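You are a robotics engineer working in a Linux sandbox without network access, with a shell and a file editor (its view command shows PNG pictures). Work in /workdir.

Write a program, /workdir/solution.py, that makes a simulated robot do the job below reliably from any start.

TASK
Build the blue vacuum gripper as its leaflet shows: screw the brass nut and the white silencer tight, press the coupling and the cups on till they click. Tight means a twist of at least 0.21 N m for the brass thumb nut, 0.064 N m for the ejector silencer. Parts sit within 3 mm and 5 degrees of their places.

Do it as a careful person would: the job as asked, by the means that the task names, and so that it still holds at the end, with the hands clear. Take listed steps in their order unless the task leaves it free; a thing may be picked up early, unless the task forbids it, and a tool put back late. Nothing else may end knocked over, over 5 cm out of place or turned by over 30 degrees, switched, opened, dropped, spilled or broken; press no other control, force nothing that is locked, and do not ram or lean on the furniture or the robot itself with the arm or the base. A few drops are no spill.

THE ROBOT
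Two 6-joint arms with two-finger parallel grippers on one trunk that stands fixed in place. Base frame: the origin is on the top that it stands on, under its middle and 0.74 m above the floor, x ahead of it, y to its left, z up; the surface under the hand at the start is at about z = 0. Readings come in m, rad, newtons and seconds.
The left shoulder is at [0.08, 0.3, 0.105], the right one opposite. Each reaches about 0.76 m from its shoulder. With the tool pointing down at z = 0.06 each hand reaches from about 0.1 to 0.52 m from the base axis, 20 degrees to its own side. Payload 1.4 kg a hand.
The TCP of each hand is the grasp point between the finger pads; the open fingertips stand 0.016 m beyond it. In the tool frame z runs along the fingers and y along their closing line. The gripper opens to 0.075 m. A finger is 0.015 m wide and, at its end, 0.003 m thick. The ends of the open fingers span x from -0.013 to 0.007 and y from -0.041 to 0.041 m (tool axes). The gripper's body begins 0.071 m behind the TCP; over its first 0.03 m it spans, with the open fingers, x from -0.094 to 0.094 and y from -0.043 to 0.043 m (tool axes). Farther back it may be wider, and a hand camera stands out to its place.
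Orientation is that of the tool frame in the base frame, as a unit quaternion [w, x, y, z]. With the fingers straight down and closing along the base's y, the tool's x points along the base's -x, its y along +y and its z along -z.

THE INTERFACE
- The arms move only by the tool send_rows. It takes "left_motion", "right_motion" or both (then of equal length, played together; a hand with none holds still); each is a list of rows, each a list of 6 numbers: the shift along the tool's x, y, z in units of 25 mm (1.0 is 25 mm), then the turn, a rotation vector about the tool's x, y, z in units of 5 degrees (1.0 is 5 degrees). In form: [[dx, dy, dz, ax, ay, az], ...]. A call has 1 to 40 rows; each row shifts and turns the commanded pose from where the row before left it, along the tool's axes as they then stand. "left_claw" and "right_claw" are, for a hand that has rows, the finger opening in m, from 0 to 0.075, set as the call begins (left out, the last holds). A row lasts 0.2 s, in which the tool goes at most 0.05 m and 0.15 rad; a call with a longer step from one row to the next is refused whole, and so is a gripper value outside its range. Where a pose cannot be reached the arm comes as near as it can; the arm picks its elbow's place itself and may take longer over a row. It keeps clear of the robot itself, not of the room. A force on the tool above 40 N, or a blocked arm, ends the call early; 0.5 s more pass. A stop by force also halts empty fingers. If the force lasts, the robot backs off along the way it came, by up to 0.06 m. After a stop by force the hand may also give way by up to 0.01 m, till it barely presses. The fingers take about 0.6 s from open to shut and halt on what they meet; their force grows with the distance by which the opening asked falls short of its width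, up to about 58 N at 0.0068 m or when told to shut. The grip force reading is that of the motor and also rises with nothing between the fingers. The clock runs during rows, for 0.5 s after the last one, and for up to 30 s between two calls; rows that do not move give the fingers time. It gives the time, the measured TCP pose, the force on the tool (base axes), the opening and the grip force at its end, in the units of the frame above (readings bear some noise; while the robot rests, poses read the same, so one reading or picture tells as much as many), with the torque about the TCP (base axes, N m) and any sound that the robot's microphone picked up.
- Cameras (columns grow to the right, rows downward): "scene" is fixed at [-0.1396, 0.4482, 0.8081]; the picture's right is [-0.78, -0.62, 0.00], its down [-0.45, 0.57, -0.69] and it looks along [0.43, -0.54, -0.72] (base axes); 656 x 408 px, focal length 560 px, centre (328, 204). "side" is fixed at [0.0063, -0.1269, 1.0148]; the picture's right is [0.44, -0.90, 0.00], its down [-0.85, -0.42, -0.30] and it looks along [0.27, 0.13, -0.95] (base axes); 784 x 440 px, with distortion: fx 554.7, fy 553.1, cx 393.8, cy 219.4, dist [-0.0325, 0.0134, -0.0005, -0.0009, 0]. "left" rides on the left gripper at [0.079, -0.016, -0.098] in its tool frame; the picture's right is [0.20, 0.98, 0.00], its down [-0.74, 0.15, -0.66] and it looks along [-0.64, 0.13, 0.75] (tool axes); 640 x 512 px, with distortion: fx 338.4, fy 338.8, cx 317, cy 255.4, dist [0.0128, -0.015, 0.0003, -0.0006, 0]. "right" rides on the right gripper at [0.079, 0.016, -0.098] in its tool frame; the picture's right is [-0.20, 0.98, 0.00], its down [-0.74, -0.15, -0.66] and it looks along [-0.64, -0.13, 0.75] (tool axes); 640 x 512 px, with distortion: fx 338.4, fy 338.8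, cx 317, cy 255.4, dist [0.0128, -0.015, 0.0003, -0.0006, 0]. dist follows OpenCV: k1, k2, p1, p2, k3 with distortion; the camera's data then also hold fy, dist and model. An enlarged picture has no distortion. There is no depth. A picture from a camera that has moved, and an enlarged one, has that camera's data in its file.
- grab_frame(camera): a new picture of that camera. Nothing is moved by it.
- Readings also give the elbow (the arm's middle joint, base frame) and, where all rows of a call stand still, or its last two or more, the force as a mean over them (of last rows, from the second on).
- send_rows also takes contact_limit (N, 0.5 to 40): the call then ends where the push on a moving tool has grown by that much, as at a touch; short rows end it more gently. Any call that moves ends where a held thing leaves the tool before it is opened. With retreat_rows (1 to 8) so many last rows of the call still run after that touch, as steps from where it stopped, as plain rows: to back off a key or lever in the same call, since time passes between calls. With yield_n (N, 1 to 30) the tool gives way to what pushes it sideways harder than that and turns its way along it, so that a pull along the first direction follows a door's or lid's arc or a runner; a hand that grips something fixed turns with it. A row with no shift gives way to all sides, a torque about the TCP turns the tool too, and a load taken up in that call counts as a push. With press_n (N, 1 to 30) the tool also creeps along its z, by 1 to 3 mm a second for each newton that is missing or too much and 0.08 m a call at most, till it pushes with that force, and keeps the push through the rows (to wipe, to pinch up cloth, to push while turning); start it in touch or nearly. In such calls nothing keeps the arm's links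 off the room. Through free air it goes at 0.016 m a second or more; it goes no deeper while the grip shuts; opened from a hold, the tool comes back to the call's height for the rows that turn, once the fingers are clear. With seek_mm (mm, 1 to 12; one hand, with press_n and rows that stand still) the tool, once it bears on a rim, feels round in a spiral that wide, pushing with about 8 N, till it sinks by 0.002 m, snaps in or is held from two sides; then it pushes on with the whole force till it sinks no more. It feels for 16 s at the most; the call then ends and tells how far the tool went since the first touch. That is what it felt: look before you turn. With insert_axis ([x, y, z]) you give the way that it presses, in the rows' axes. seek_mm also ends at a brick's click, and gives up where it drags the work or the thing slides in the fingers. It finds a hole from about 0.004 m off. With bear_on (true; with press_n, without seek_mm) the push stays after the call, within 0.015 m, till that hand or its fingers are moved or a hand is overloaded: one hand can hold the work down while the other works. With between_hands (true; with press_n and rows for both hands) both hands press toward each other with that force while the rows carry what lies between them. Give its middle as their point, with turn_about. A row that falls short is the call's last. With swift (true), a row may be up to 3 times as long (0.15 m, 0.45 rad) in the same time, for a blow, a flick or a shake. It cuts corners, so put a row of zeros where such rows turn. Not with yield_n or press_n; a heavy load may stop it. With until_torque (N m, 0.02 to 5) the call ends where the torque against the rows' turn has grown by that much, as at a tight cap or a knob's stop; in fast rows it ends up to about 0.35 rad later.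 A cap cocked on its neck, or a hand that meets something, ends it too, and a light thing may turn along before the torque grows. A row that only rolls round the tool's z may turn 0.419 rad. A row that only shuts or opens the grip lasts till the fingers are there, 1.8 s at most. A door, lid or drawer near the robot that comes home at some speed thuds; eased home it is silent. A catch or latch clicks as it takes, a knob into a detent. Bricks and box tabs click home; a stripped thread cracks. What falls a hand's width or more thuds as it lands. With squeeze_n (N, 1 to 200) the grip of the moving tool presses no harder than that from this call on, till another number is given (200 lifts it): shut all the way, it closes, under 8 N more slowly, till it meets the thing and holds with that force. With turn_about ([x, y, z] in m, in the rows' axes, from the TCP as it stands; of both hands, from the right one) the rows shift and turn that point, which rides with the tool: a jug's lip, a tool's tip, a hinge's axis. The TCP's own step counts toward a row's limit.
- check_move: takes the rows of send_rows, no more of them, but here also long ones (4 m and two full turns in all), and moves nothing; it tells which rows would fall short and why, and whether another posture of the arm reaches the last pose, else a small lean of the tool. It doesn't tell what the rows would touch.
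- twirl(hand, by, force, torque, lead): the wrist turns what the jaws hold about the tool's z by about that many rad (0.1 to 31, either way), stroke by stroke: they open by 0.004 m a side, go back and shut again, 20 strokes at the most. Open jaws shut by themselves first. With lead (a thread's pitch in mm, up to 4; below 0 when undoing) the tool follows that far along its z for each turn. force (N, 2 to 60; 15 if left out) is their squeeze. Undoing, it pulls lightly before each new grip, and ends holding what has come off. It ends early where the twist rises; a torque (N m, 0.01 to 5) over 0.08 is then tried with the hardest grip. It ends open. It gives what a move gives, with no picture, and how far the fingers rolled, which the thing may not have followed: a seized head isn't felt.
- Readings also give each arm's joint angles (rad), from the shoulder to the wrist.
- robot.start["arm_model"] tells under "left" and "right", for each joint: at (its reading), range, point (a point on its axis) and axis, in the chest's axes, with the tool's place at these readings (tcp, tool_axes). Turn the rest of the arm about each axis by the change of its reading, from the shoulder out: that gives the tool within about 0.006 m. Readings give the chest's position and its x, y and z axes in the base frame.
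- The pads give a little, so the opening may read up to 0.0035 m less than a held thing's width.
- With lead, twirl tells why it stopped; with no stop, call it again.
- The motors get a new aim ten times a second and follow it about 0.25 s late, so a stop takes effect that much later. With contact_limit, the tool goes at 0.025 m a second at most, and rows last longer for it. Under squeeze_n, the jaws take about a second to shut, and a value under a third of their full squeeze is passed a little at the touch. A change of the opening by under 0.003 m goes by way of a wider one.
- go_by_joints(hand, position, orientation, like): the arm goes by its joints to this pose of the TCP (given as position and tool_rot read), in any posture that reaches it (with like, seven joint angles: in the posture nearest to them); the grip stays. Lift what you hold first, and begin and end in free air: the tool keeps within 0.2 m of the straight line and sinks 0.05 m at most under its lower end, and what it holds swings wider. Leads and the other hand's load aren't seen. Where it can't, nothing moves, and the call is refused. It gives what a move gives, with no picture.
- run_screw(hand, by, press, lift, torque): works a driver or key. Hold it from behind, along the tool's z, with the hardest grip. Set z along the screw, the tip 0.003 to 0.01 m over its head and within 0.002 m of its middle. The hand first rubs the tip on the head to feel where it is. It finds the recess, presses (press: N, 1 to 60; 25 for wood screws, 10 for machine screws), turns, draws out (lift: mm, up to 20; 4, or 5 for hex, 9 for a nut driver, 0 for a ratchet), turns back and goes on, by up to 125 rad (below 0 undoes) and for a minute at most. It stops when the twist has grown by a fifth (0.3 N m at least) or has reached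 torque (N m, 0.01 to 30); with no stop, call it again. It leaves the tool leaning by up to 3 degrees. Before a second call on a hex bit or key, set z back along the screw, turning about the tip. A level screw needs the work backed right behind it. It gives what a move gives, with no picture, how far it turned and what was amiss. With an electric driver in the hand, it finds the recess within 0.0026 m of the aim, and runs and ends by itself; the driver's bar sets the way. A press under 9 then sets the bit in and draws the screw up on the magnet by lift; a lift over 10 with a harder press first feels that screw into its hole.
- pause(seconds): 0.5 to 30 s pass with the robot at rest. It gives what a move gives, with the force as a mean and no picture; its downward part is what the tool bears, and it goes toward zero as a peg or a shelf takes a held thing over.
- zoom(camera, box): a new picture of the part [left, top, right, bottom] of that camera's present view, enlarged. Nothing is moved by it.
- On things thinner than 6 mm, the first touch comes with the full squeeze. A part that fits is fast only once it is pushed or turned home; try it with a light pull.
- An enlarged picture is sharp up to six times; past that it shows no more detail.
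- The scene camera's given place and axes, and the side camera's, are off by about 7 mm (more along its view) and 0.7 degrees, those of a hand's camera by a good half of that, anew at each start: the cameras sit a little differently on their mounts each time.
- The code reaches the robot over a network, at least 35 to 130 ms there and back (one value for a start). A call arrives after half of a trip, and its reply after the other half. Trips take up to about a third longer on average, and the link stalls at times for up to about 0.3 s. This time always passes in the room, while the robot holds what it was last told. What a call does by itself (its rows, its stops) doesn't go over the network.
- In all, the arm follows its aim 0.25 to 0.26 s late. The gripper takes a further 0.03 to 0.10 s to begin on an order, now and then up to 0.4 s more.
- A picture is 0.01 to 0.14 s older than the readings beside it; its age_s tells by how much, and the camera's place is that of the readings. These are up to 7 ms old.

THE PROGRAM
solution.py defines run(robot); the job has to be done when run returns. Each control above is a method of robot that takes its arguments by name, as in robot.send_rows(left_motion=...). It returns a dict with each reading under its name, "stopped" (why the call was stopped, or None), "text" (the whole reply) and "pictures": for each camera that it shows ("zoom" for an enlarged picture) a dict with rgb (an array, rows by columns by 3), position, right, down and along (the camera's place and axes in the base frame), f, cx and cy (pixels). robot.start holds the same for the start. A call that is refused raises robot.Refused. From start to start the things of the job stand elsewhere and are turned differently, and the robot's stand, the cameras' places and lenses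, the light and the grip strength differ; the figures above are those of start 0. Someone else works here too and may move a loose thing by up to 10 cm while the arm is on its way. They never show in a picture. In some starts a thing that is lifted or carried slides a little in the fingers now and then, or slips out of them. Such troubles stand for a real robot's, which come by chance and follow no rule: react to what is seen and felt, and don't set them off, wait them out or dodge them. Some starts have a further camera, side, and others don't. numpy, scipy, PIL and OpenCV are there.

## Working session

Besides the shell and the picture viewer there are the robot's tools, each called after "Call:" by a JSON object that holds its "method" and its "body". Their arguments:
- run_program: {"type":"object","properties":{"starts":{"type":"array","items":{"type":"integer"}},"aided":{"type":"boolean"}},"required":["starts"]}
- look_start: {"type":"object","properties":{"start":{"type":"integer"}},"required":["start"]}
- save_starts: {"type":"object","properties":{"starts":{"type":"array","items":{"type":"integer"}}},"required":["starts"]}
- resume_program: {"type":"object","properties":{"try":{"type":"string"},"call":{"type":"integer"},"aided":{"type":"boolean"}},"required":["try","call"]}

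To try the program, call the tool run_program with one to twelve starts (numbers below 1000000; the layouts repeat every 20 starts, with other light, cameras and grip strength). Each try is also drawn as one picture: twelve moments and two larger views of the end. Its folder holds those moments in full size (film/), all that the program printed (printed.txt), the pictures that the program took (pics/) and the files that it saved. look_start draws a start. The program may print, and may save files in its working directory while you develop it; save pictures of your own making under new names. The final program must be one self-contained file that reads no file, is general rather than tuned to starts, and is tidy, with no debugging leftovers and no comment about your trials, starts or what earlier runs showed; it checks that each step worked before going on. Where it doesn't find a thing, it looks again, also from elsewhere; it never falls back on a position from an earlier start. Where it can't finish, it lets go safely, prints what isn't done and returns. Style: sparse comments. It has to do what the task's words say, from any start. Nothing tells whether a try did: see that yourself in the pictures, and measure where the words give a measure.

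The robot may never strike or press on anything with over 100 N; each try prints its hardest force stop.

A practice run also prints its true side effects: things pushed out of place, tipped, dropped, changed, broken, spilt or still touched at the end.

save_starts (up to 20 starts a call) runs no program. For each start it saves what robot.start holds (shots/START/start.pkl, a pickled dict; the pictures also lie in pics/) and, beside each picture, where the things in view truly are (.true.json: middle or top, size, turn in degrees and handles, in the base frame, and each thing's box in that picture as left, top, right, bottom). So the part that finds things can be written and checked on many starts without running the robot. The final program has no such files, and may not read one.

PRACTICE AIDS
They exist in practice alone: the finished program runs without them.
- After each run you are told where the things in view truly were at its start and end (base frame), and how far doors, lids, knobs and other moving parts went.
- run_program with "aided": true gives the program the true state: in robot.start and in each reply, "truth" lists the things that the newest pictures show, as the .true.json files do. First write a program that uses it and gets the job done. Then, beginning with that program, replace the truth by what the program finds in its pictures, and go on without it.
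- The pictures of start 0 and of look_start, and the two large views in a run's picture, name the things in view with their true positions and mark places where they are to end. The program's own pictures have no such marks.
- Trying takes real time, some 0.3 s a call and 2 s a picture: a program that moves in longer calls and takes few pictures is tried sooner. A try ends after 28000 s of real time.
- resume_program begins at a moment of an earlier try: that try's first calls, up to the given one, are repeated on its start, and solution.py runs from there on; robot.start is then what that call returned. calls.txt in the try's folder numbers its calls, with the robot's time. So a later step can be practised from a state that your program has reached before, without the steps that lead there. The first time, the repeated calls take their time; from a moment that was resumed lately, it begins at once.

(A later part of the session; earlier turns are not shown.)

View /workdir/tmp/a.png

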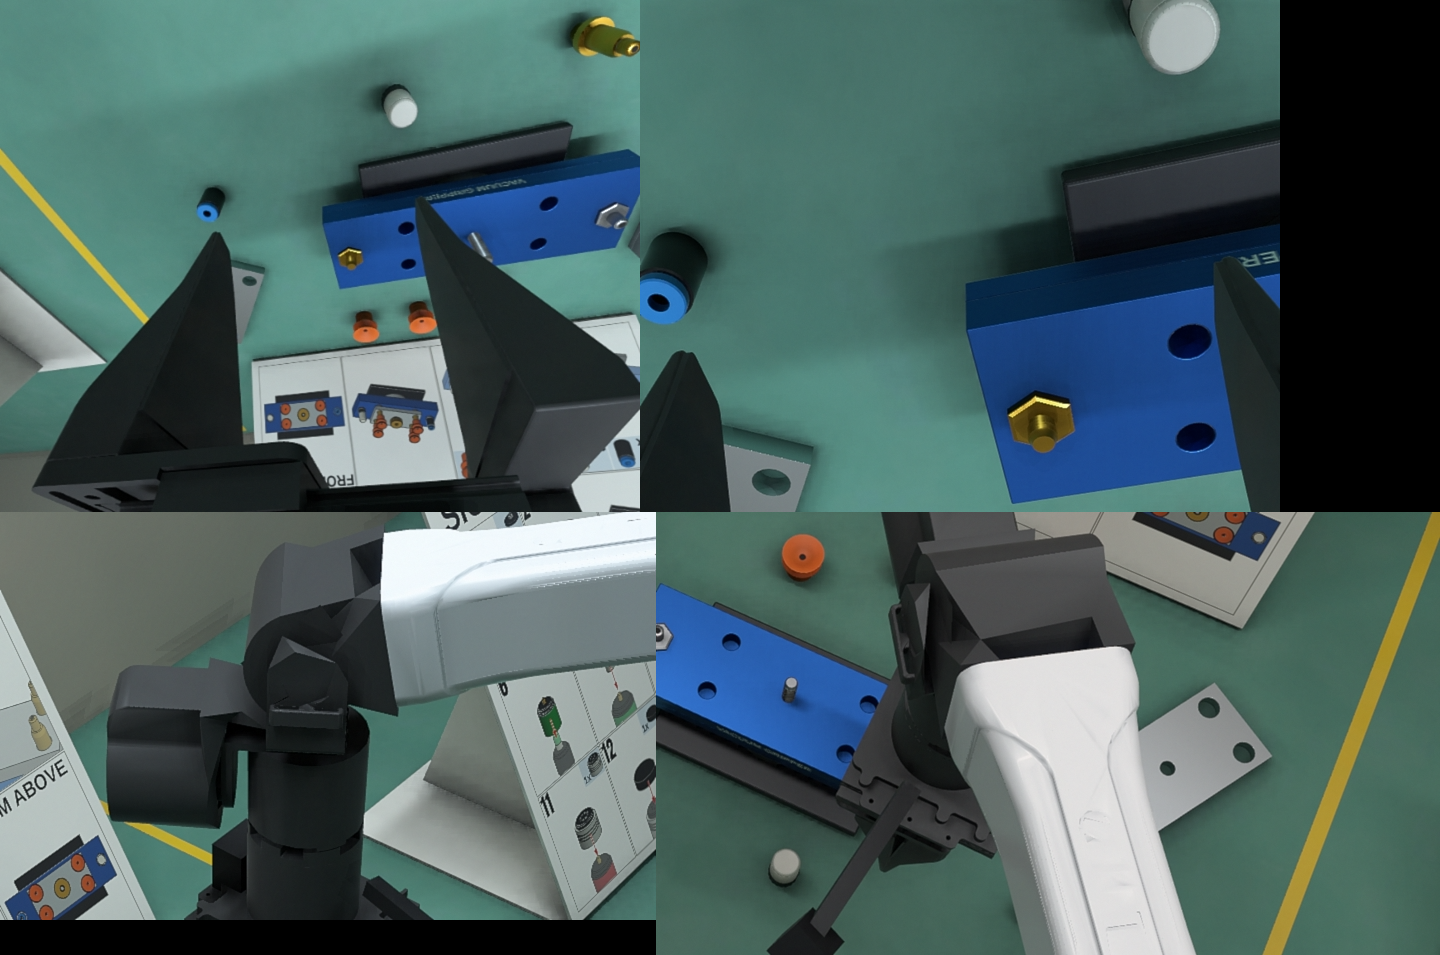

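```bash
cd /workdir; mkdir -p dev; cat > dev/kin0.py <<'E'
import numpy as np, time, pickle
from scipy.spatial.transform import Rotation as Rot
J6=[0,1,3,4,5,6]
def rv(v): return Rot.from_rotvec(v).as_matrix()
def logR(R): return Rot.from_matrix(R).as_rotvec()
def Rz(a): return rv([0,0,a])
DOWN=np.diag([-1.,1,-1])
def pose(r,h):
    q=r[h+'_tool_rot']; return np.array(r[h+'_position']),Rot.from_quat([q[1],q[2],q[3],q[0]]).as_matrix()
class Kin:
    def __init__(s,start,h):
        m=start['arm_model'][h]; c=np.array(start['chest position'])
        s.at=np.array(m['at'])[J6]; s.rng=np.array(m['range'])[J6]
        s.pt=np.array(m['point'])[J6]+c; a=np.array(m['axis'])[J6]; s.ax=a/np.linalg.norm(a,axis=1)[:,None]
        s.p0=np.array(m['tcp'])+c; s.R0=Rot.from_matrix(np.array(m['tool_axes']).T).as_matrix()
    def fk(s,q,full=False):
        R=np.eye(3);t=np.zeros(3);P=[];A=[]
        for i in range(6):
            P.append(R@s.pt[i]+t);A.append(R@s.ax[i])
            r=rv(s.ax[i]*(q[i]-s.at[i])); t=t+R@(s.pt[i]-r@s.pt[i]); R=R@r
        p=R@s.p0+t
        if full: return p,R@s.R0,np.array(P),np.array(A)
        return p,R@s.R0
    def jac(s,q):
        p,R,P,A=s.fk(q,True); return p,R,np.vstack([np.cross(A,p-P).T,A.T])
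    def ik(s,p,R,q):
        q=np.array(q,float)
        for k in range(40):
            a,B,J=s.jac(q); e=np.r_[p-a,logR(R@B.T)]
            if np.abs(e).max()<1e-6: break
            d=np.linalg.solve(J.T@J+1e-6*np.eye(6),J.T@e); q+=d*min(1,0.4/np.abs(d).max())
        return q
class Arm:
    def __init__(s,robot,h):
        s.robot=robot;s.h=h;s.k=Kin(robot.start,h);s.r=robot.start
        s.cp,s.cR=pose(s.r,h); s.log=[]
    def q(s): return np.array(s.r[s.h+'_joint angles'])[J6]
    def rows(s,p,R,step=0.035):
        w=logR(s.cR.T@R); n=int(max(1,np.ceil(np.linalg.norm(p-s.cp)/step),np.ceil(np.linalg.norm(w)/0.13)))
        out=[];d=(p-s.cp)/n;Rk=s.cR
        for i in range(n):
            out.append(list(Rk.T@d/0.025)+list(w/n/np.radians(5))); Rk=Rk@rv(w/n)
        return out
    def go(s,p,R,claw=None,step=0.035,still=0,**kw):
        p=np.array(p,float); rows=s.rows(p,R,step)+[[0]*6]*still
        a={s.h+'_motion':[[float(x) for x in r] for r in rows]}
        if claw is not None: a[s.h+'_claw']=claw
        s.r=s.robot.send_rows(**a,**kw); s.cp,s.cR=p,R
        s.log.append(dict(cp=p,cR=R,r={k:v for k,v in s.r.items() if k!='pictures'}))
        return s.r
E
cat > dev/e1.py <<'E'
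def run(robot):
    rng=np.random.default_rng(1); D=[]
    body=np.array([0.34,-0.055,0.045])
    for h in ('right','left'):
        a=Arm(robot,h); home=(a.cp.copy(),a.cR.copy())
        a.go(a.cp+[-0.03,0,0.02],a.cR,claw=0.075)
        for i in range(14):
            for k in range(200):
                yaw=rng.uniform(-0.6,1.3)*(1 if h=='right' else -1); tilt=rng.normal(0,0.12,3)*[1,1,0]
                R=rv(tilt)@Rz(yaw)@DOWN
                p=np.r_[body[:2]+rng.normal(0,0.02,2)+Rz(yaw)[:2,0]*rng.uniform(-0.02,0.06),rng.uniform(0.115,0.15)]
                q=a.k.ik(p,R,a.q())
                if (q>a.k.rng[:,0]+0.05).all() and (q<a.k.rng[:,1]-0.05).all() and p[0]<0.39: break
            r=a.go(p,R,still=1)
            pic=robot.grab_frame(camera=h)
            if i==0: print(pic.get('truth'))
            D.append(dict(h=h,q=q,cp=p,cR=R,r=a.log[-1]['r'],pic=pic['pictures'][h]))
            print(h,np.round((a.q()-q)*1000),np.round((pose(r,h)[0]-p)*1000,1),np.round((a.k.fk(a.q())[0]-pose(r,h)[0])*1000,1),r['stopped'])
        a.go(home[0]+[-0.03,0,0.02],home[1])
    for cam in ('side','scene'):
        p=robot.start['pictures'][cam]
        d=body-p['position']; u=p['f']*(d@p['right'])/(d@p['along'])+p['cx']; v=p['f']*(d@p['down'])/(d@p['along'])+p['cy']
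        D.append(dict(h=cam,pic=robot.zoom(camera=cam,box=[u-66,v-38,u+66,v+38])['pictures']['zoom']))
    pickle.dump(D,open('data.pkl','wb'))
E
cat dev/kin0.py dev/e1.py > solution.py
```

```text
(no output)
```

Call:
{"method": "run_program", "body": {"starts": [0,20], "aided": true}}

```text
start 0: the program ran to its end; ended at 66 s after 62 calls; force stops 0; side effects: none; picture: runs/004_start0/film.png
truly, at the start (base frame, m): cup stem middle [0.329, 0.22, 0.024], turned -32.0 degrees; cup stem middle [0.233, 0.092, 0.024], turned 35.0 degrees; cup stem middle [0.248, 0.187, 0.024], turned -68.0 degrees; cup stem middle [0.238, 0.01, 0.024], turned 177.0 degrees; clamp plate middle [0.411, -0.278, 0.005], turned -31.0 degrees; brass thumb nut middle [0.128, 0.021, 0.008], turned 23.0 degrees; ejector silencer middle [0.252, -0.095, 0.015], turned -82.0 degrees; hose coupling middle [0.294, -0.238, 0.012], turned 178.0 degrees; suction cup middle [0.437, -0.023, 0.012], turned 27.0 degrees; suction cup middle [0.463, -0.087, 0.012], turned 170.0 degrees; suction cup middle [0.154, -0.104, 0.012], turned 117.0 degrees; suction cup middle [0.466, -0.143, 0.012], turned -65.0 degrees; blue pump head middle [0.36, 0.32, 0.013], turned -90.0 degrees; inlet filter middle [0.465, 0.33, 0.02], turned -90.0 degrees; valve plate middle [0.36, 0.408, 0.005], turned -90.0 degrees; pump diaphragm middle [0.468, 0.405, 0.007], turned -90.0 degrees
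truly, at the end (base frame, m): cup stem middle [0.329, 0.22, 0.024], turned -32.0 degrees; cup stem middle [0.233, 0.092, 0.024], turned 35.0 degrees; cup stem middle [0.248, 0.187, 0.024], turned -68.0 degrees; cup stem middle [0.238, 0.01, 0.024], turned 177.0 degrees; clamp plate middle [0.411, -0.278, 0.005], turned -31.0 degrees; brass thumb nut middle [0.128, 0.021, 0.008], turned 23.0 degrees; ejector silencer middle [0.252, -0.095, 0.015], turned -82.0 degrees; hose coupling middle [0.294, -0.238, 0.012], turned 178.0 degrees; suction cup middle [0.437, -0.023, 0.012], turned 27.0 degrees; suction cup middle [0.463, -0.087, 0.012], turned 170.0 degrees; suction cup middle [0.154, -0.104, 0.012], turned 117.0 degrees; suction cup middle [0.466, -0.143, 0.012], turned -65.0 degrees; blue pump head middle [0.36, 0.32, 0.013], turned -90.0 degrees; inlet filter middle [0.465, 0.33, 0.02], turned -90.0 degrees; valve plate middle [0.36, 0.408, 0.005], turned -90.0 degrees; stem rack middle [0.38, 0.135, 0.009], turned -90.0 degrees
, 0.015], 'yaw': 23.0, 'tilt': 0, 'foot_top_z': [0.0, 0.015]}, {'name': 'ejector silencer', 'centre': [0.252, -0.095, 0.015], 'size': [0.018, 0.018, 0.029], 'yaw': -82.0, 'tilt': 0, 'foot_top_z': [0.0, 0.029]}, {'name': 'hose coupling', 'centre': [0.294, -0.238, 0.012], 'size': [0.017, 0.017, 0.024], 'yaw': 178.0, 'tilt': 0, 'foot_top_z': [0.0, 0.024]}, {'name': 'suction cup', 'centre': [0.437, -0.023, 0.012], 'size': [0.026, 0.026, 0.024], 'yaw': 27.0, 'tilt': 0, 'foot_top_z': [0.0, 0.024]}, {'name': 'suction cup', 'centre': [0.463, -0.087, 0.012], 'size': [0.026, 0.026, 0.024], 'yaw': 170.0, 'tilt': 0, 'foot_top_z': [0.0, 0.024]}, {'name': 'suction cup', 'centre': [0.154, -0.104, 0.012], 'size': [0.026, 0.026, 0.024], 'yaw': 117.0, 'tilt':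 0, 'foot_top_z': [0.0, 0.024]}, {'name': 'suction cup', 'centre': [0.466, -0.143, 0.012], 'size': [0.026, 0.026, 0.024], 'yaw': -65.0, 'tilt': 0, 'foot_top_z': [0.0, 0.024]}, {'name': 'gripper body', 'centre': [0.34, -0.055, 0.035], 'size': [0.2, 0.1, 0.07], 'yaw': -90.0, 'tilt': 0, 'foot_top_z': [0.0, 0.07]}, {'name': 'stem rack', 'centre': [0.38, 0.135, 0.009], 'size': [0.08, 0.08, 0.018], 'yaw': -90.0, 'tilt': 0, 'foot_top_z': [0.0, 0.018]}, {'name': 'green lens', 'centre': [0.17, -0.455, 0.028], 'size': [0.05, 0.05, 0.055], 'yaw': -90.0, 'tilt': 0, 'foot_top_z': [0.0, 0.055]}, {'name': 'vacuum gripper leaflet', 'centre': [0.613, -0.078, 0.133], 'size': [0.42, 0.193, 0.265], 'yaw': -90.0, 'tilt': 0, 'foot_top_z': [0.0, 0.265]}]
left [  1.  -6.   2.   9. -10.  -2.] [-3.3  0.2  2.5] [-0.   0.4 -0.5] None
left [-5. -3. -6.  1.  7.  5.] [2.7 0.9 2.3] [0.2 0.3 0.3] None
left [ 6. 16. -8.  9.  5. -9.] [-0.8 -0.4 -4.1] [-0.4 -0.  -0.2] None
left [-4. -7. -5.  4. -4. -2.] [0.6 1.3 4. ] [ 0.1 -0.4  0.3] None
left [ 7. 23. -5.  3.  9.  7.] [-0.5 -2.  -8.6] [ 0.1 -0.1 -0.2] None
left [ 9. 21. -6.  5. 12. -5.] [-1.4 -1.6 -8.1] [-0.   0.3  0.1] None
left [ -7.  22. -12.  13. -12.   4.] [ 0.5  0.7 -6.1] [ 0.1  0.3 -0.5] None
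left [ 4. 24. -8.  9.  7. -7.] [-0.6 -0.1 -8.2] [-0.   0.2 -0.4] None
left [ -1.   5. -21.  14.  -4.   7.] [ 0.  -0.6  2.7] [ 0.2 -0.   0.5] None
left [  5.  34. -36.  27.  12.  -4.] [ 0.  -0.3 -5.4] [ 0.6 -0.1 -0.5] None
left [-5. -0.  3.  6. -9. -6.] [-0.7  1.9 -1.1] [-0.3  0.   0.4] None
left [  4. -11.   9.  -4.   7.   7.] [-1.1  0.3  2.7] [-0.1 -0.2 -0.5] None
left [-5. 12.  1.  3. -9. -5.] [ 0.4  1.4 -5.6] [-0.3 -0.3  0.6] None
left [ -2.  -4.  11.  -6. -11.  -9.] [-1.4  0.5 -0.5] [-0.  -0.3 -0.1] None

start 20: the program ran to its end; ended at 65 s after 62 calls; force stops 0; side effects: none; picture: runs/004_start20/film.png
truly, at the start (base frame, m): cup stem middle [0.329, 0.22, 0.024], turned -32.0 degrees; cup stem middle [0.233, 0.092, 0.024], turned 35.0 degrees; cup stem middle [0.248, 0.187, 0.024], turned -68.0 degrees; cup stem middle [0.238, 0.01, 0.024], turned 177.0 degrees; clamp plate middle [0.411, -0.278, 0.005], turned -31.0 degrees; brass thumb nut middle [0.128, 0.021, 0.008], turned 23.0 degrees; ejector silencer middle [0.252, -0.095, 0.015], turned -82.0 degrees; hose coupling middle [0.294, -0.238, 0.012], turned 178.0 degrees; suction cup middle [0.437, -0.023, 0.012], turned 27.0 degrees; suction cup middle [0.463, -0.087, 0.012], turned 170.0 degrees; suction cup middle [0.154, -0.104, 0.012], turned 117.0 degrees; suction cup middle [0.466, -0.143, 0.012], turned -65.0 degrees; blue pump head middle [0.36, 0.32, 0.013], turned -90.0 degrees; inlet filter middle [0.465, 0.33, 0.02], turned -90.0 degrees; valve plate middle [0.36, 0.408, 0.005], turned -90.0 degrees; pump diaphragm middle [0.468, 0.405, 0.007], turned -90.0 degrees
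truly, at the end (base frame, m): cup stem middle [0.329, 0.22, 0.024], turned -32.0 degrees; cup stem middle [0.233, 0.092, 0.024], turned 35.0 degrees; cup stem middle [0.248, 0.187, 0.024], turned -68.0 degrees; cup stem middle [0.238, 0.01, 0.024], turned 177.0 degrees; clamp plate middle [0.411, -0.278, 0.005], turned -31.0 degrees; brass thumb nut middle [0.128, 0.021, 0.008], turned 23.0 degrees; ejector silencer middle [0.252, -0.095, 0.015], turned -82.0 degrees; hose coupling middle [0.294, -0.238, 0.012], turned 178.0 degrees; suction cup middle [0.437, -0.023, 0.012], turned 27.0 degrees; suction cup middle [0.463, -0.087, 0.012], turned 170.0 degrees; suction cup middle [0.154, -0.104, 0.012], turned 117.0 degrees; suction cup middle [0.466, -0.143, 0.012], turned -65.0 degrees; blue pump head middle [0.36, 0.32, 0.013], turned -90.0 degrees; inlet filter middle [0.465, 0.33, 0.02], turned -90.0 degrees; valve plate middle [0.36, 0.408, 0.005], turned -90.0 degrees; pump diaphragm middle [0.468, 0.405, 0.007], turned -90.0 degrees
, 'tilt': 0, 'foot_top_z': [0.0, 0.015]}, {'name': 'ejector silencer', 'centre': [0.252, -0.095, 0.015], 'size': [0.018, 0.018, 0.029], 'yaw': -82.0, 'tilt': 0, 'foot_top_z': [0.0, 0.029]}, {'name': 'hose coupling', 'centre': [0.294, -0.238, 0.012], 'size': [0.017, 0.017, 0.024], 'yaw': 178.0, 'tilt': 0, 'foot_top_z': [0.0, 0.024]}, {'name': 'suction cup', 'centre': [0.437, -0.023, 0.012], 'size': [0.026, 0.026, 0.024], 'yaw': 27.0, 'tilt': 0, 'foot_top_z': [0.0, 0.024]}, {'name': 'suction cup', 'centre': [0.463, -0.087, 0.012], 'size': [0.026, 0.026, 0.024], 'yaw': 170.0, 'tilt': 0, 'foot_top_z': [0.0, 0.024]}, {'name': 'suction cup', 'centre': [0.154, -0.104, 0.012], 'size': [0.026, 0.026, 0.024], 'yaw': 117.0, 'tilt': 0, 'foot_top_z':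 [0.0, 0.024]}, {'name': 'suction cup', 'centre': [0.466, -0.143, 0.012], 'size': [0.026, 0.026, 0.024], 'yaw': -65.0, 'tilt': 0, 'foot_top_z': [0.0, 0.024]}, {'name': 'gripper body', 'centre': [0.34, -0.055, 0.035], 'size': [0.2, 0.1, 0.07], 'yaw': -90.0, 'tilt': 0, 'foot_top_z': [0.0, 0.07]}, {'name': 'stem rack', 'centre': [0.38, 0.135, 0.009], 'size': [0.08, 0.08, 0.018], 'yaw': -90.0, 'tilt': 0, 'foot_top_z': [0.0, 0.018]}, {'name': 'green lens', 'centre': [0.17, -0.455, 0.028], 'size': [0.05, 0.05, 0.055], 'yaw': -90.0, 'tilt': 0, 'foot_top_z': [0.0, 0.055]}, {'name': 'vacuum gripper leaflet', 'centre': [0.613, -0.078, 0.133], 'size': [0.42, 0.193, 0.265], 'yaw': -90.0, 'tilt': 0, 'foot_top_z': [0.0, 0.265]}]
left [ -3. -13.  16.  -2. -10.  -8.] [-2.7  2.2  1.3] [ 0.   0.1 -0. ] None
left [ -4. -21.  22. -13.   7.  10.] [1.6 2.2 3.6] [-0.1  0.3 -0. ] None
left [  4.  21. -14.  10.   5. -11.] [-0.1 -1.  -4.5] [-0.   0.4 -0.4] None
left [-4. -9. -6.  2. -5. -7.] [1.5 0.9 5. ] [-0.3 -0.2  0.4] None
left [  3.  19. -10.   5.   7.   7.] [ 0.3 -1.3 -6.3] [ 0.1 -0.1  0.4] None
left [  9.  18. -18.  10.  12.  -4.] [-0.5 -1.6 -4.3] [-0.4 -0.4  0.3] None
left [ -3.  22. -12.  14.  -7.  10.] [ 0.2  0.1 -6.1] [-0.6  0.2 -0.2] None
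left [ 4. 20. -5.  7.  8. -7.] [-1.   0.4 -8.1] [ 0.1 -0.   0.3] None
left [-3. -4. -9. 10. -4.  6.] [-0.1  0.8  3.7] [0.1 0.  0.5] None
left [  3.  22. -14.  10.   9.  -7.] [ 0.5  0.3 -6.6] [-0.1 -0.1  0.1] None
left [-3. -6.  1. 11. -7. -5.] [-1.9  2.6  1.9] [-0.1 -0.1  0.1] None
left [  4. -16.  14. -10.   9.   5.] [-0.3  0.   2.8] [-0.4 -0.1 -0.2] None
left [ -8.  16.  -9.  11. -12.  -7.] [ 1.2  1.6 -4.5] [0.  0.2 0.2] None
left [  1.  -1.  21. -14.  -9.  -3.] [-1.7 -0.1 -4.6] [-0.4 -0.3  0.1] None
```

```bash
cd /workdir; ls -d runs/*; for d in $(ls -d runs/* | tail -2); do cat $d/printed.txt | cut -c1-2500; done; ls $d $d/pics | head -30
```

```text
runs/002_start0
runs/003_start0
runs/004_start0
runs/004_start20
[{'name': 'cup stem', 'centre': [0.329, 0.22, 0.024], 'size': [0.018, 0.018, 0.047], 'yaw': -32.0, 'tilt': 0, 'foot_top_z': [0.0, 0.047]}, {'name': 'cup stem', 'centre': [0.233, 0.092, 0.024], 'size': [0.018, 0.018, 0.047], 'yaw': 35.0, 'tilt': 0, 'foot_top_z': [0.0, 0.047]}, {'name': 'cup stem', 'centre': [0.248, 0.187, 0.024], 'size': [0.018, 0.018, 0.047], 'yaw': -68.0, 'tilt': 0, 'foot_top_z': [0.0, 0.047]}, {'name': 'cup stem', 'centre': [0.238, 0.01, 0.024], 'size': [0.018, 0.018, 0.047], 'yaw': 177.0, 'tilt': 0, 'foot_top_z': [0.0, 0.047]}, {'name': 'clamp plate', 'centre': [0.411, -0.278, 0.005], 'size': [0.116, 0.056, 0.009], 'yaw': -31.0, 'tilt': 0, 'foot_top_z': [0.0, 0.009]}, {'name': 'brass thumb nut', 'centre': [0.128, 0.021, 0.008], 'size': [0.03, 0.03, 0.015], 'yaw': 23.0, 'tilt': 0, 'foot_top_z': [0.0, 0.015]}, {'name': 'ejector silencer', 'centre': [0.252, -0.095, 0.015], 'size': [0.018, 0.018, 0.029], 'yaw': -82.0, 'tilt': 0, 'foot_top_z': [0.0, 0.029]}, {'name': 'hose coupling', 'centre': [0.294, -0.238, 0.012], 'size': [0.017, 0.017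, 0.024], 'yaw': 178.0, 'tilt': 0, 'foot_top_z': [0.0, 0.024]}, {'name': 'suction cup', 'centre': [0.437, -0.023, 0.012], 'size': [0.026, 0.026, 0.024], 'yaw': 27.0, 'tilt': 0, 'foot_top_z': [0.0, 0.024]}, {'name': 'suction cup', 'centre': [0.463, -0.087, 0.012], 'size': [0.026, 0.026, 0.024], 'yaw': 170.0, 'tilt': 0, 'foot_top_z': [0.0, 0.024]}, {'name': 'suction cup', 'centre': [0.154, -0.104, 0.012], 'size': [0.026, 0.026, 0.024], 'yaw': 117.0, 'tilt': 0, 'foot_top_z': [0.0, 0.024]}, {'name': 'suction cup', 'centre': [0.466, -0.143, 0.012], 'size': [0.026, 0.026, 0.024], 'yaw': -65.0, 'tilt': 0, 'foot_top_z': [0.0, 0.024]}, {'name': 'gripper body', 'centre': [0.34, -0.055, 0.035], 'size': [0.2, 0.1, 0.07], 'yaw': -90.0, 'tilt': 0, 'foot_top_z': [0.0, 0.07]}, {'name': 'blue pump head', 'centre': [0.36, 0.32, 0.013], 'size': [0.056, 0.1, 0.025], 'yaw': -90.0, 'tilt': 0, 'foot_top_z': [0.0, 0.025]}, {'name': 'inlet filter', 'centre': [0.465, 0.33, 0.02], 'size': [0.024, 0.024, 0.04], 'yaw': -90.0, 'tilt': 0, 'foot_top_z': [0.0, 0.04]}, {'name': 'valve plate', 'centre': [0.36, 0.408, 0.005], 'size': [0.056, 0.1, 0.01], 'yaw': -90.0, 'tilt': 0, 'foot_top_z': [0.0, 0.01]}]
right [ -1.  -2.  -3. -13.   4.  -5.] [3.8 1.1 1.4] [-0.   0.1 -0.7] None
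right [ 4. 16. -7.  6.  7.  9.] [-0.3  0.5 -3.3] [ 0.3  0.1 -0.2] None
right [ -3. -14.  21. -20.  -5.  -9.] [-0.2 -0.6 -0.3] [ 0.2 -0.1  0.1] None
right [-6. -4. -5. -2. -4.  8.] [1.5 0.  3. ] [ 0.2 -0.1 -0.4] None
right [  6.  16.  -3.   8.   9. -10.] [-1.5 -1.1 -4.7] [-0.   0.5 -0.4] None
right [ -7. -10.   6. -10.   8.   9.] [ 2.8 -2.   1.5] [ 0.4 -0.1  0.3] None
right [-6.  4.  5.  3. -6.  3.] [-0.6 -2.5 -2.8] [0.3 0.2 0.1] None
right [ 3. 21. -8. 10.  8. -9.] [-0.4 -0.8 -5.1] [ 0.2  0.1 -0.5] None
right [ -4.  15.  -4.   9. -10.   9.] [-1.1 -0.1 -4.1] [ 0.4  0.1 -0.3] None
right [  4.  -9.   8. -15.  -7.   8.] [-0.7  2.7  1.1] [ 0.   0.6 -0.4] None
right [ 2. 12. -3. 11. -0. -7.] [-2.  -0.7 -3. ] [ 0.3 -0.1 -0.5] None
right [  4.  -8.   8. -10.   0.  -9.] [-1.3  1.3  1.4] [ 0.4 -0.1 -0.3] None
right [-6. -6.  6. -7.  3.  7.] [ 1.9 -1.6  0.6] [-0.1  0.2  0. ] None
right [  2. -13.  10.  -8.   6.   4.] [-0.3 -0.1  2.7] [ 0.2 -0.1  0.2] None
[{'name': 'cup stem', 'centre': [0.329, 0.22, 0.024], 'size': [0.018, 0.018, 0.047], 'yaw': -32.0, 'tilt': 0, 'foot_top_z': [0.0, 0.047]}, {'name': 'cup stem', 'centre': [0.233, 0.092, 0.024], 'size': [0.018, 0.018, 0.047], 'yaw': 35.0, 'tilt': 0, 'foot_top_z': [0.0, 0.047]}, {'name': 'cup stem', 'centre': [0.248, 0.187, 0.024], 'size': [0.018, 0.018, 0.047], 'yaw': -68.0, 'tilt': 0, 'foot_top_z': [0.0, 0.047]}, {'name': 'cup stem', 'centre': [0.238, 0.01, 0.024], 'size': [0.018, 0.018, 0.047], 'yaw': 177.0, 'tilt': 0, 'foot_top_z': [0.0, 0.047]}, {'name': 'clamp plate', 'centre': [0.411, -0.278, 0.005], 'size': [0.116, 0.056, 0.009], 'yaw': -31.0, 'tilt': 0, 'foot_top_z': [0.0, 0.009]}, {'name': 'brass thumb nut', 'centre': [0.128, 0.021, 0.008], 'size': [0.03, 0.03, 0.015], 'yaw': 23.0, 'tilt': 0, 'foot_top_z': [0.0, 0.015]}, {'name':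 'ejector silencer', 'centre': [0.252, -0.095, 0.015], 'size': [0.018, 0.018, 0.029], 'yaw': -82.0, 'tilt': 0, 'foot_top_z': [0.0, 0.029]}, {'name': 'hose coupling', 'centre': [0.294, -0.238, 0.012], 'size': [0.017, 0.017, 0.024], 'yaw': 178.0, 'tilt': 0, 'foot_top_z': [0.0, 0.024]}, {'name': 'suction cup', 'centre': [0.437, -0.023, 0.012], 'size': [0.026, 0.026, 0.024], 'yaw': 27.0, 'tilt': 0, 'foot_top_z': [0.0, 0.024]}, {'name': 'suction cup', 'centre': [0.463, -0.087, 0.012], 'size': [0.026, 0.026, 0.024], 'yaw': 170.0, 'tilt': 0, 'foot_top_z': [0.0, 0.024]}, {'name': 'suction cup', 'centre': [0.154, -0.104, 0.012], 'size': [0.026, 0.026, 0.024], 'yaw': 117.0, 'tilt': 0, 'foot_top_z': [0.0, 0.024]}, {'name': 'suction cup', 'centre': [0.466, -0.143, 0.012], 'size': [0.026, 0.026, 0.024], 'yaw': -65.0, 'tilt': 0, 'foot_top_z': [0.0, 0.024]}, {'name': 'gripper body', 'centre': [0.34, -0.055, 0.035], 'size': [0.2, 0.1, 0.07], 'yaw': -90.0, 'tilt': 0, 'foot_top_z': [0.0, 0.07]}, {'name': 'stem rack', 'centre': [0.38, 0.135, 0.009], 'size': [0.08, 0.08, 0.018], 'yaw': -90.0, 'tilt': 0, 'foot_top_z': [0.0, 0.018]}, {'name': 'green lens', 'centre': [0.17, -0.455, 0.028], 'size': [0.05, 0.05, 0.055], 'yaw': -90.0, 'tilt': 0, 'foot_top_z': [0.0, 0.055]}, {'name': 'vacuum gripper leaflet', 'centre': [0.613, -0.078, 0.133], 'size': [0.42, 0.193, 0.265], 'yaw': -90.0, 'tilt': 0, 'foot_top_z': [0.0, 0.265]}]
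left [  1.  -6.   2.   9. -10.  -2.] [-3.3  0.2  2.5] [-0.   0.4 -0.5] None
left [-5. -3. -6.  1.  7.  5.] [2.7 0.9 2.3] [0.2 0.3 0.3] None
left [ 6. 16. -8.  9.  5. -9.] [-0.8 -0.4 -4.1] [-0.4 -0.  -0.2] None
left [-4. -7. -5.  4. -4. -2.] [0.6 1.3 4. ] [ 0.1 -0.4  0.3] None
left [ 7. 23. -5.  3.  9.  7.] [-0.5 -2.  -8.6] [ 0.1 -0.1 -0.2] None
left [ 9. 21. -6.  5. 12. -5.] [-1.4 -1.6 -8.1] [-0.   0.3  0.1] None
left [ -7.  22. -12.  13. -12.   4.] [ 0.5  0.7 -6.1] [ 0.1  0.3 -0.5] None
left [ 4. 24. -8.  9.  7. -7.] [-0.6 -0.1 -8.2] [-0.   0.2 -0.4] None
left [ -1.   5. -21.  14.  -4.   7.] [ 0.  -0.6  2.7] [ 0.2 -0.   0.5] None
left [  5.  34. -36.  27.  12.  -4.] [ 0.  -0.3 -5.4] [ 0.6 -0.1 -0.5] None
left [-5. -0.  3.  6. -9. -6.] [-0.7  1.9 -1.1] [-0.3  0.   0.4] None
left [  4. -11.   9.  -4.   7.   7.] [-1.1  0.3  2.7] [-0.1 -0.2 -0.5] None
left [-5. 12.  1.  3. -9. -5.] [ 0.4  1.4 -5.6] [-0.3 -0.3  0.6] None
left [ -2.  -4.  11.  -6. -11.  -9.] [-1.4  0.5 -0.5] [-0.  -0.3 -0.1] None
[{'name': 'cup stem', 'centre': [0.329, 0.22, 0.024], 'size': [0.018, 0.018, 0.047], 'yaw': -32.0, 'tilt': 0, 'foot_top_z': [0.0, 0.047]}, {'name': 'cup stem', 'centre': [0.233, 0.092, 0.024], 'size': [0.018, 0.018, 0.047], 'yaw': 35.0, 'tilt': 0, 'foot_top_z': [0.0, 0.047]}, {'name': 'cup stem', 'centre': [0.248, 0.187, 0.024], 'size': [0.018, 0.018, 0.047], 'yaw': -68.0, 'tilt': 0, 'foot_top_z': [0.0, 0.047]}, {'name': 'cup stem', 'centre': [0.238, 0.01, 0.024], 'size': [0.018, 0.018, 0.047], 'yaw': 177.0, 'tilt': 0, 'foot_top_z': [0.0, 0.047]}, {'name': 'clamp plate', 'centre': [0.411, -0.278, 0.005], 'size': [0.116, 0.056, 0.009], 'yaw': -31.0, 'tilt': 0, 'foot_top_z': [0.0, 0.009]}, {'name': 'brass thumb nut', 'centre': [0.128, 0.021, 0.008], 'size': [0.03, 0.03, 0.015], 'yaw':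 23.0, 'tilt': 0, 'foot_top_z': [0.0, 0.015]}, {'name': 'ejector silencer', 'centre': [0.252, -0.095, 0.015], 'size': [0.018, 0.018, 0.029], 'yaw': -82.0, 'tilt': 0, 'foot_top_z': [0.0, 0.029]}, {'name': 'hose coupling', 'centre': [0.294, -0.238, 0.012], 'size': [0.017, 0.017, 0.024], 'yaw': 178.0, 'tilt': 0, 'foot_top_z': [0.0, 0.024]}, {'name': 'suction cup', 'centre': [0.437, -0.023, 0.012], 'size': [0.026, 0.026, 0.024], 'yaw': 27.0, 'tilt': 0, 'foot_top_z': [0.0, 0.024]}, {'name': 'suction cup', 'centre': [0.463, -0.087, 0.012], 'size': [0.026, 0.026, 0.024], 'yaw': 170.0, 'tilt': 0, 'foot_top_z': [0.0, 0.024]}, {'name': 'suction cup', 'centre': [0.154, -0.104, 0.012], 'size': [0.026, 0.026, 0.024], 'yaw': 117.0, 'tilt': 0, 'foot_top_z': [0.0, 0.024]}, {'name': 'suction cup', 'centre': [0.466, -0.143, 0.012], 'size': [0.026, 0.026, 0.024], 'yaw': -65.0, 'tilt': 0, 'foot_top_z': [0.0, 0.024]}, {'name': 'gripper body', 'centre': [0.34, -0.055, 0.035], 'size': [0.2, 0.1, 0.07], 'yaw': -90.0, 'tilt': 0, 'foot_top_z': [0.0, 0.07]}, {'name': 'blue pump head', 'centre': [0.36, 0.32, 0.013], 'size': [0.056, 0.1, 0.025], 'yaw': -90.0, 'tilt': 0, 'foot_top_z': [0.0, 0.025]}, {'name': 'inlet filter', 'centre': [0.465, 0.33, 0.02], 'size': [0.024, 0.024, 0.04], 'yaw': -90.0, 'tilt': 0, 'foot_top_z': [0.0, 0.04]}, {'name': 'valve plate', 'centre': [0.36, 0.408, 0.005], 'size': [0.056, 0.1, 0.01], 'yaw': -90.0, 'tilt': 0, 'foot_top_z': [0.0, 0.01]}]
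right [ -3. -19.  26. -24.   5.  -7.] [ 1.3 -1.5  0. ] [ 0.  -0.3  0. ] None
right [ 6.  6.  5. -3.  9. 13.] [-1.2  0.5 -3.8] [ 0.2 -0.   0.5] None
right [ -3. -15.  12. -11.  -5.  -6.] [-0.1 -0.8  2.9] [-0.   0.3 -0.1] None
right [ -7. -17.  20. -19.  -8.   8.] [ 0.9 -0.5  1.7] [ 0.3 -0.2 -0.1] None
right [  4.  14.  -4.   8.  11. -11.] [-0.6 -1.2 -4.4] [-0.1  0.   0.1] None
right [ -5. -21.  20. -18.   8.   9.] [ 2.3 -2.1  2.4] [-0.4 -0.1  0.3] None
right [ -4.  -2.  -3.  10. -10.   9.] [-1.3 -1.5  0.7] [-0.2  0.4  0.1] None
right [  3.  20. -12.  16.   4. -11.] [-0.5 -0.4 -4.3] [-0.7 -0.  -0.1] None
right [ -1.  14. -10.  12. -10.  10.] [-1.   1.  -2.3] [-0.3  0.3 -0.1] None
right [  4.  -9.  10. -12. -10.   8.] [-2.1  2.4 -0.4] [0.2 0.5 0.6] None
right [  0.  14. -12.  14.  -1. -12.] [-0.3 -0.4 -2.3] [-0.2  0.1  0.4] None
right [ 8. -9.  9. -9. -2.  0.] [-2.4  2.8  1. ] [ 0.4 -0.1  0.3] None
right [-7. -8.  5. -7.  3.  9.] [ 2.3 -1.9  1.6] [-0.1  0.2 -0. ] None
right [  7. -15.  13. -13.  10.  13.] [-0.9  1.8  2.1] [ 0.1 -0.3  0.4] None
[{'name': 'cup stem', 'centre': [0.329, 0.22, 0.024], 'size': [0.018, 0.018, 0.047], 'yaw': -32.0, 'tilt': 0, 'foot_top_z': [0.0, 0.047]}, {'name': 'cup stem', 'centre': [0.233, 0.092, 0.024], 'size': [0.018, 0.018, 0.047], 'yaw': 35.0, 'tilt': 0, 'foot_top_z': [0.0, 0.047]}, {'name': 'cup stem', 'centre': [0.248, 0.187, 0.024], 'size': [0.018, 0.018, 0.047], 'yaw': -68.0, 'tilt': 0, 'foot_top_z': [0.0, 0.047]}, {'name': 'cup stem', 'centre': [0.238, 0.01, 0.024], 'size': [0.018, 0.018, 0.047], 'yaw': 177.0, 'tilt': 0, 'foot_top_z': [0.0, 0.047]}, {'name': 'clamp plate', 'centre': [0.411, -0.278, 0.005], 'size': [0.116, 0.056, 0.009], 'yaw': -31.0, 'tilt': 0, 'foot_top_z': [0.0, 0.009]}, {'name': 'brass thumb nut', 'centre': [0.128, 0.021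, 0.008], 'size': [0.03, 0.03, 0.015], 'yaw': 23.0, 'tilt': 0, 'foot_top_z': [0.0, 0.015]}, {'name': 'ejector silencer', 'centre': [0.252, -0.095, 0.015], 'size': [0.018, 0.018, 0.029], 'yaw': -82.0, 'tilt': 0, 'foot_top_z': [0.0, 0.029]}, {'name': 'hose coupling', 'centre': [0.294, -0.238, 0.012], 'size': [0.017, 0.017, 0.024], 'yaw': 178.0, 'tilt': 0, 'foot_top_z': [0.0, 0.024]}, {'name': 'suction cup', 'centre': [0.437, -0.023, 0.012], 'size': [0.026, 0.026, 0.024], 'yaw': 27.0, 'tilt': 0, 'foot_top_z': [0.0, 0.024]}, {'name': 'suction cup', 'centre': [0.463, -0.087, 0.012], 'size': [0.026, 0.026, 0.024], 'yaw': 170.0, 'tilt': 0, 'foot_top_z': [0.0, 0.024]}, {'name': 'suction cup', 'centre': [0.154, -0.104, 0.012], 'size': [0.026, 0.026, 0.024], 'yaw': 117.0, 'tilt': 0, 'foot_top_z': [0.0, 0.024]}, {'name': 'suction cup', 'centre': [0.466, -0.143, 0.012], 'size': [0.026, 0.026, 0.024], 'yaw': -65.0, 'tilt': 0, 'foot_top_z': [0.0, 0.024]}, {'name': 'gripper body', 'centre': [0.34, -0.055, 0.035], 'size': [0.2, 0.1, 0.07], 'yaw': -90.0, 'tilt': 0, 'foot_top_z': [0.0, 0.07]}, {'name': 'stem rack', 'centre': [0.38, 0.135, 0.009], 'size': [0.08, 0.08, 0.018], 'yaw': -90.0, 'tilt': 0, 'foot_top_z': [0.0, 0.018]}, {'name': 'green lens', 'centre': [0.17, -0.455, 0.028], 'size': [0.05, 0.05, 0.055], 'yaw': -90.0, 'tilt': 0, 'foot_top_z': [0.0, 0.055]}, {'name': 'vacuum gripper leaflet', 'centre': [0.613, -0.078, 0.133], 'size': [0.42, 0.193, 0.265], 'yaw': -90.0, 'tilt': 0, 'foot_top_z': [0.0, 0.265]}]
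left [ -3. -13.  16.  -2. -10.  -8.] [-2.7  2.2  1.3] [ 0.   0.1 -0. ] None
left [ -4. -21.  22. -13.   7.  10.] [1.6 2.2 3.6] [-0.1  0.3 -0. ] None
left [  4.  21. -14.  10.   5. -11.] [-0.1 -1.  -4.5] [-0.   0.4 -0.4] None
left [-4. -9. -6.  2. -5. -7.] [1.5 0.9 5. ] [-0.3 -0.2  0.4] None
left [  3.  19. -10.   5.   7.   7.] [ 0.3 -1.3 -6.3] [ 0.1 -0.1  0.4] None
left [  9.  18. -18.  10.  12.  -4.] [-0.5 -1.6 -4.3] [-0.4 -0.4  0.3] None
left [ -3.  22. -12.  14.  -7.  10.] [ 0.2  0.1 -6.1] [-0.6  0.2 -0.2] None
left [ 4. 20. -5.  7.  8. -7.] [-1.   0.4 -8.1] [ 0.1 -0.   0.3] None
left [-3. -4. -9. 10. -4.  6.] [-0.1  0.8  3.7] [0.1 0.  0.5] None
left [  3.  22. -14.  10.   9.  -7.] [ 0.5  0.3 -6.6] [-0.1 -0.1  0.1] None
left [-3. -6.  1. 11. -7. -5.] [-1.9  2.6  1.9] [-0.1 -0.1  0.1] None
left [  4. -16.  14. -10.   9.   5.] [-0.3  0.   2.8] [-0.4 -0.1 -0.2] None
left [ -8.  16.  -9.  11. -12.  -7.] [ 1.2  1.6 -4.5] [0.  0.2 0.2] None
left [  1.  -1.  21. -14.  -9.  -3.] [-1.7 -0.1 -4.6] [-0.4 -0.3  0.1] None
runs/004_start20:
calls.txt
data.pkl
film
film.png
pics
printed.txt
solution.py

runs/004_start20/pics:
000_left.json
000_left.png
000_right.json
000_right.png
000_scene.json
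000_scene.png
000_side.json
000_side.png
003_right.json
003_right.png
005_right.json
005_right.png
008_right.json
008_right.png
010_right.json
010_right.png
012_right.json
012_right.png
015_right.json
015_right.png
```

```bash
cd /workdir; python3 -c "
import cv2, numpy as np, pickle
D=pickle.load(open('runs/004_start0/data.pkl','rb'))
ims=[cv2.resize(d['pic']['rgb'][:,:,::-1],(384,307),interpolation=cv2.INTER_AREA) for d in D[:28]]
for i,im in enumerate(ims): cv2.putText(im,str(i),(5,25),0,0.8,(0,255,255),2)
sel=[0,1,2,3,4,5,6,7,14,15,16,17]
cv2.imwrite('tmp/a.png',np.vstack([np.hstack([ims[i] for i in sel[k:k+4]]) for k in range(0,12,4)]))
o=np.zeros((443,784+656,3),np.uint8); o[:,:784]=D[28]['pic']['rgb'][:,:,::-1]; o[:408,784:]=D[29]['pic']['rgb'][:,:,::-1]
cv2.imwrite('tmp/b.png',o)
"
```

```text
(no output)
```

View /workdir/tmp/a.png

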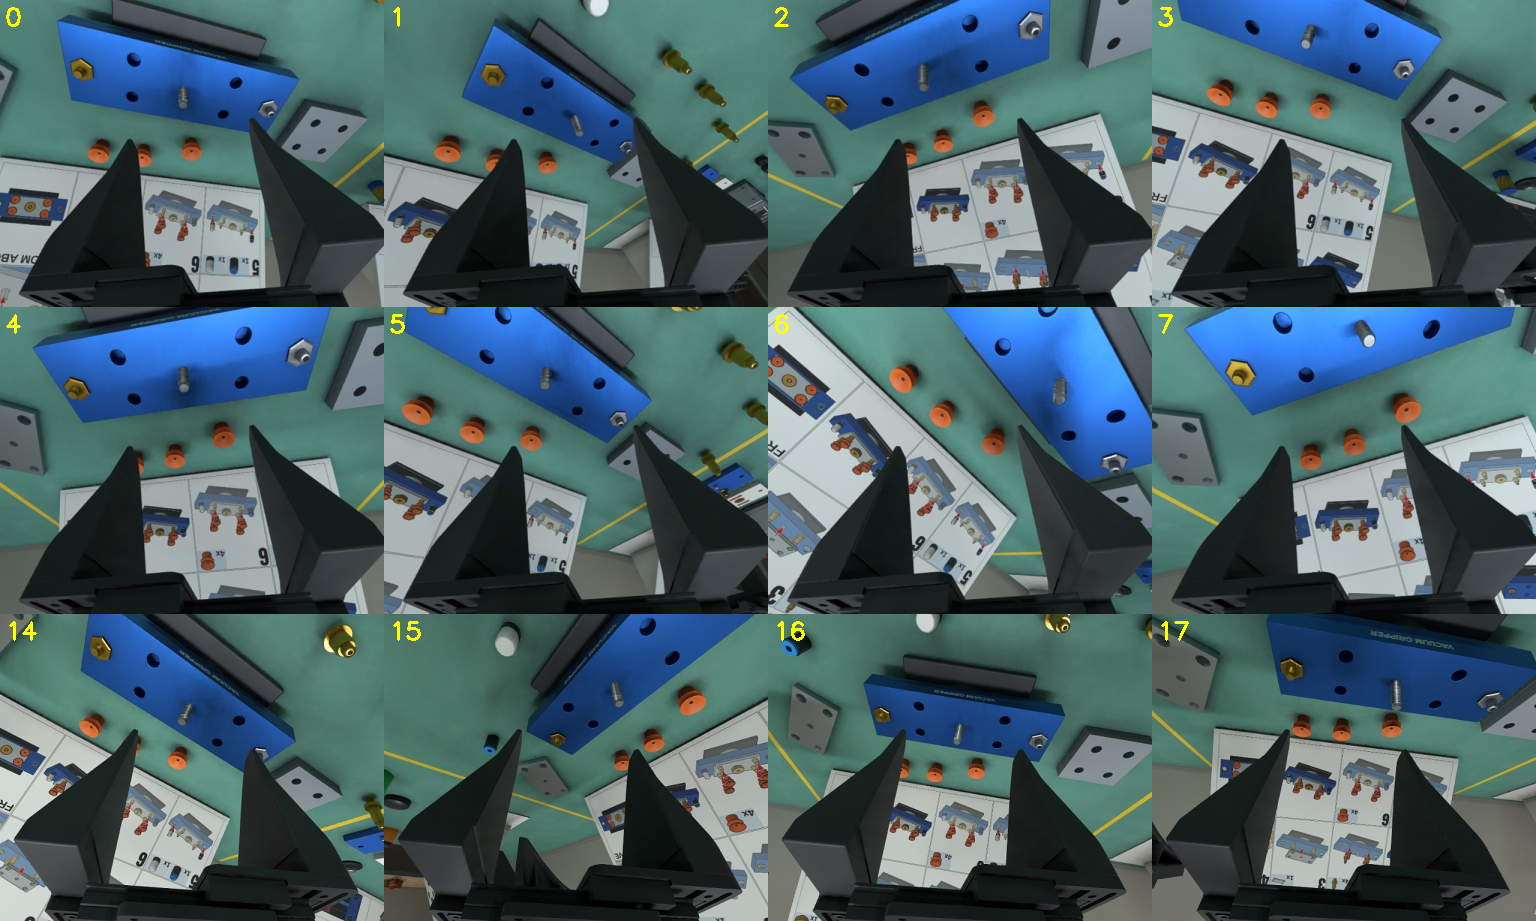

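View /workdir/tmp/b.png

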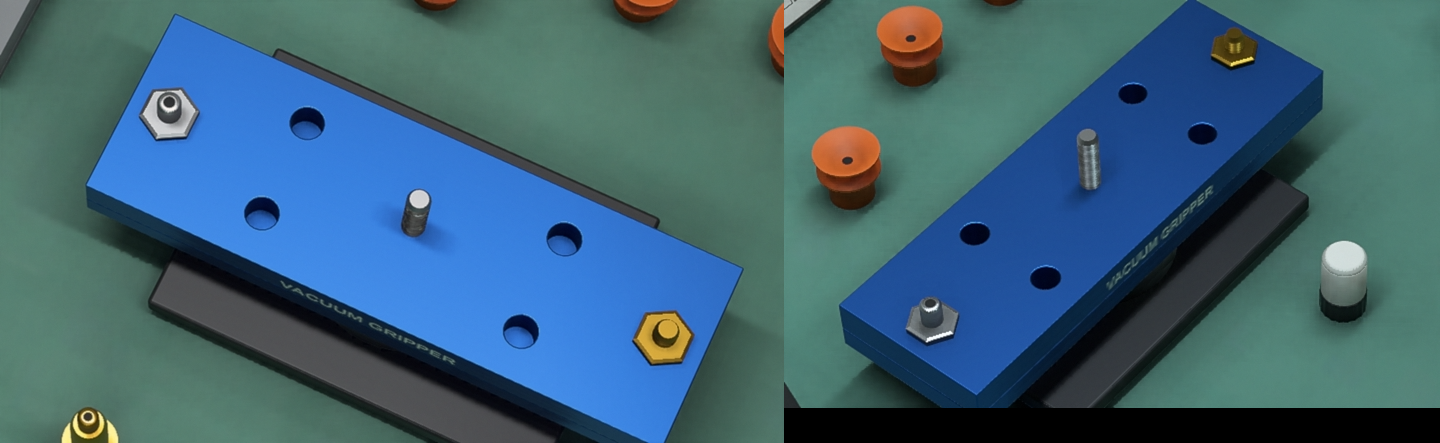

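```bash
cd /workdir; cat > dev/cam0.py <<'E'
import numpy as np, cv2
from scipy.spatial.transform import Rotation as Rot
class Cam:
    def __init__(s,pic):
        s.rgb=pic['rgb']; s.p=np.array(pic['position'],float)
        s.R=Rot.from_matrix(np.array([pic['right'],pic['down'],pic['along']]).T).as_matrix()
        s.f=np.array([pic['f'],pic.get('fy',pic['f'])]); s.c=np.array([pic['cx'],pic['cy']]); s.d=np.array(pic.get('dist',np.zeros(5)))
    def dist(s,n):
        x,y=n[...,0],n[...,1]; r=x*x+y*y; k1,k2,p1,p2,k3=s.d; r=np.minimum(r,2.0); g=1+r*(k1+r*(k2+r*k3))
        return np.stack([x*g+2*p1*x*y+p2*(r+2*x*x),y*g+p1*(r+2*y*y)+2*p2*x*y],-1)
    def px(s,P,p=None,R=None):
        c=(np.asarray(P)-(s.p if p is None else p))@(s.R if R is None else R)
        return s.dist(c[...,:2]/np.maximum(c[...,2:],1e-3))*s.f+s.c
    def ray(s,uv):
        t=(np.asarray(uv,float)-s.c)/s.f; n=t.copy()
        for i in range(6): n=n+t-s.dist(n)
        return np.concatenate([n,np.ones(n.shape[:-1]+(1,))],-1)@s.R.T
    def on(s,uv,z):
        d=s.ray(uv); return s.p+d*((z-s.p[2])/d[...,2:])
E
python3 -c "
import sys; sys.path.insert(0,'dev')
from cam0 import *; import pickle
np.set_printoptions(precision=1,suppress=True)
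D=pickle.load(open('runs/004_start0/data.pkl','rb'))
c=Cam(D[28]['pic'])
P=c.on([(175,14),(86,185),(743,268),(307,123),(262,213),(564,239),(520,331),(411,228),(169,114),(662,338)],0.046)*1000
print(P-P[3:7].mean(0),P[3:7].mean(0))
c=Cam(D[29]['pic'])
P=c.on(np.array([(839,305),(977,394),(1323,71),(974,233),(1045,277),(1132,93),(1202,133),(1089,181),(931,320),(1234,48)])-[784,0],0.046)*1000
print(P-P[3:7].mean(0),P[3:7].mean(0))
"
```

```text
[[ 31.9  99.6   0. ]
 [-33.6  99.2   0. ]
 [ 33.5 -99.6   0. ]
 [ 16.7  45.   -0. ]
 [-17.2  44.8  -0. ]
 [ 17.3 -44.9   0. ]
 [-16.8 -44.9   0. ]
 [ -0.8   0.2  -0. ]
 [ -0.1  86.1  -0. ]
 [  0.9 -85.9  -0. ]] [341.3 -61.7  46. ]
[[  30.6  100.9    0. ]
 [ -35.5   99.8    0. ]
 [ -31.8 -100.3    0. ]
 [  16.4   45.5   -0. ]
 [ -18.1   45.1    0. ]
 [  18.1  -45.1    0. ]
 [ -16.4  -45.5   -0. ]
 [   0.6   -0.2    0. ]
 [   0.1   85.5    0. ]
 [   3.1  -88.6    0. ]] [353.1 -57.6  46. ]
```

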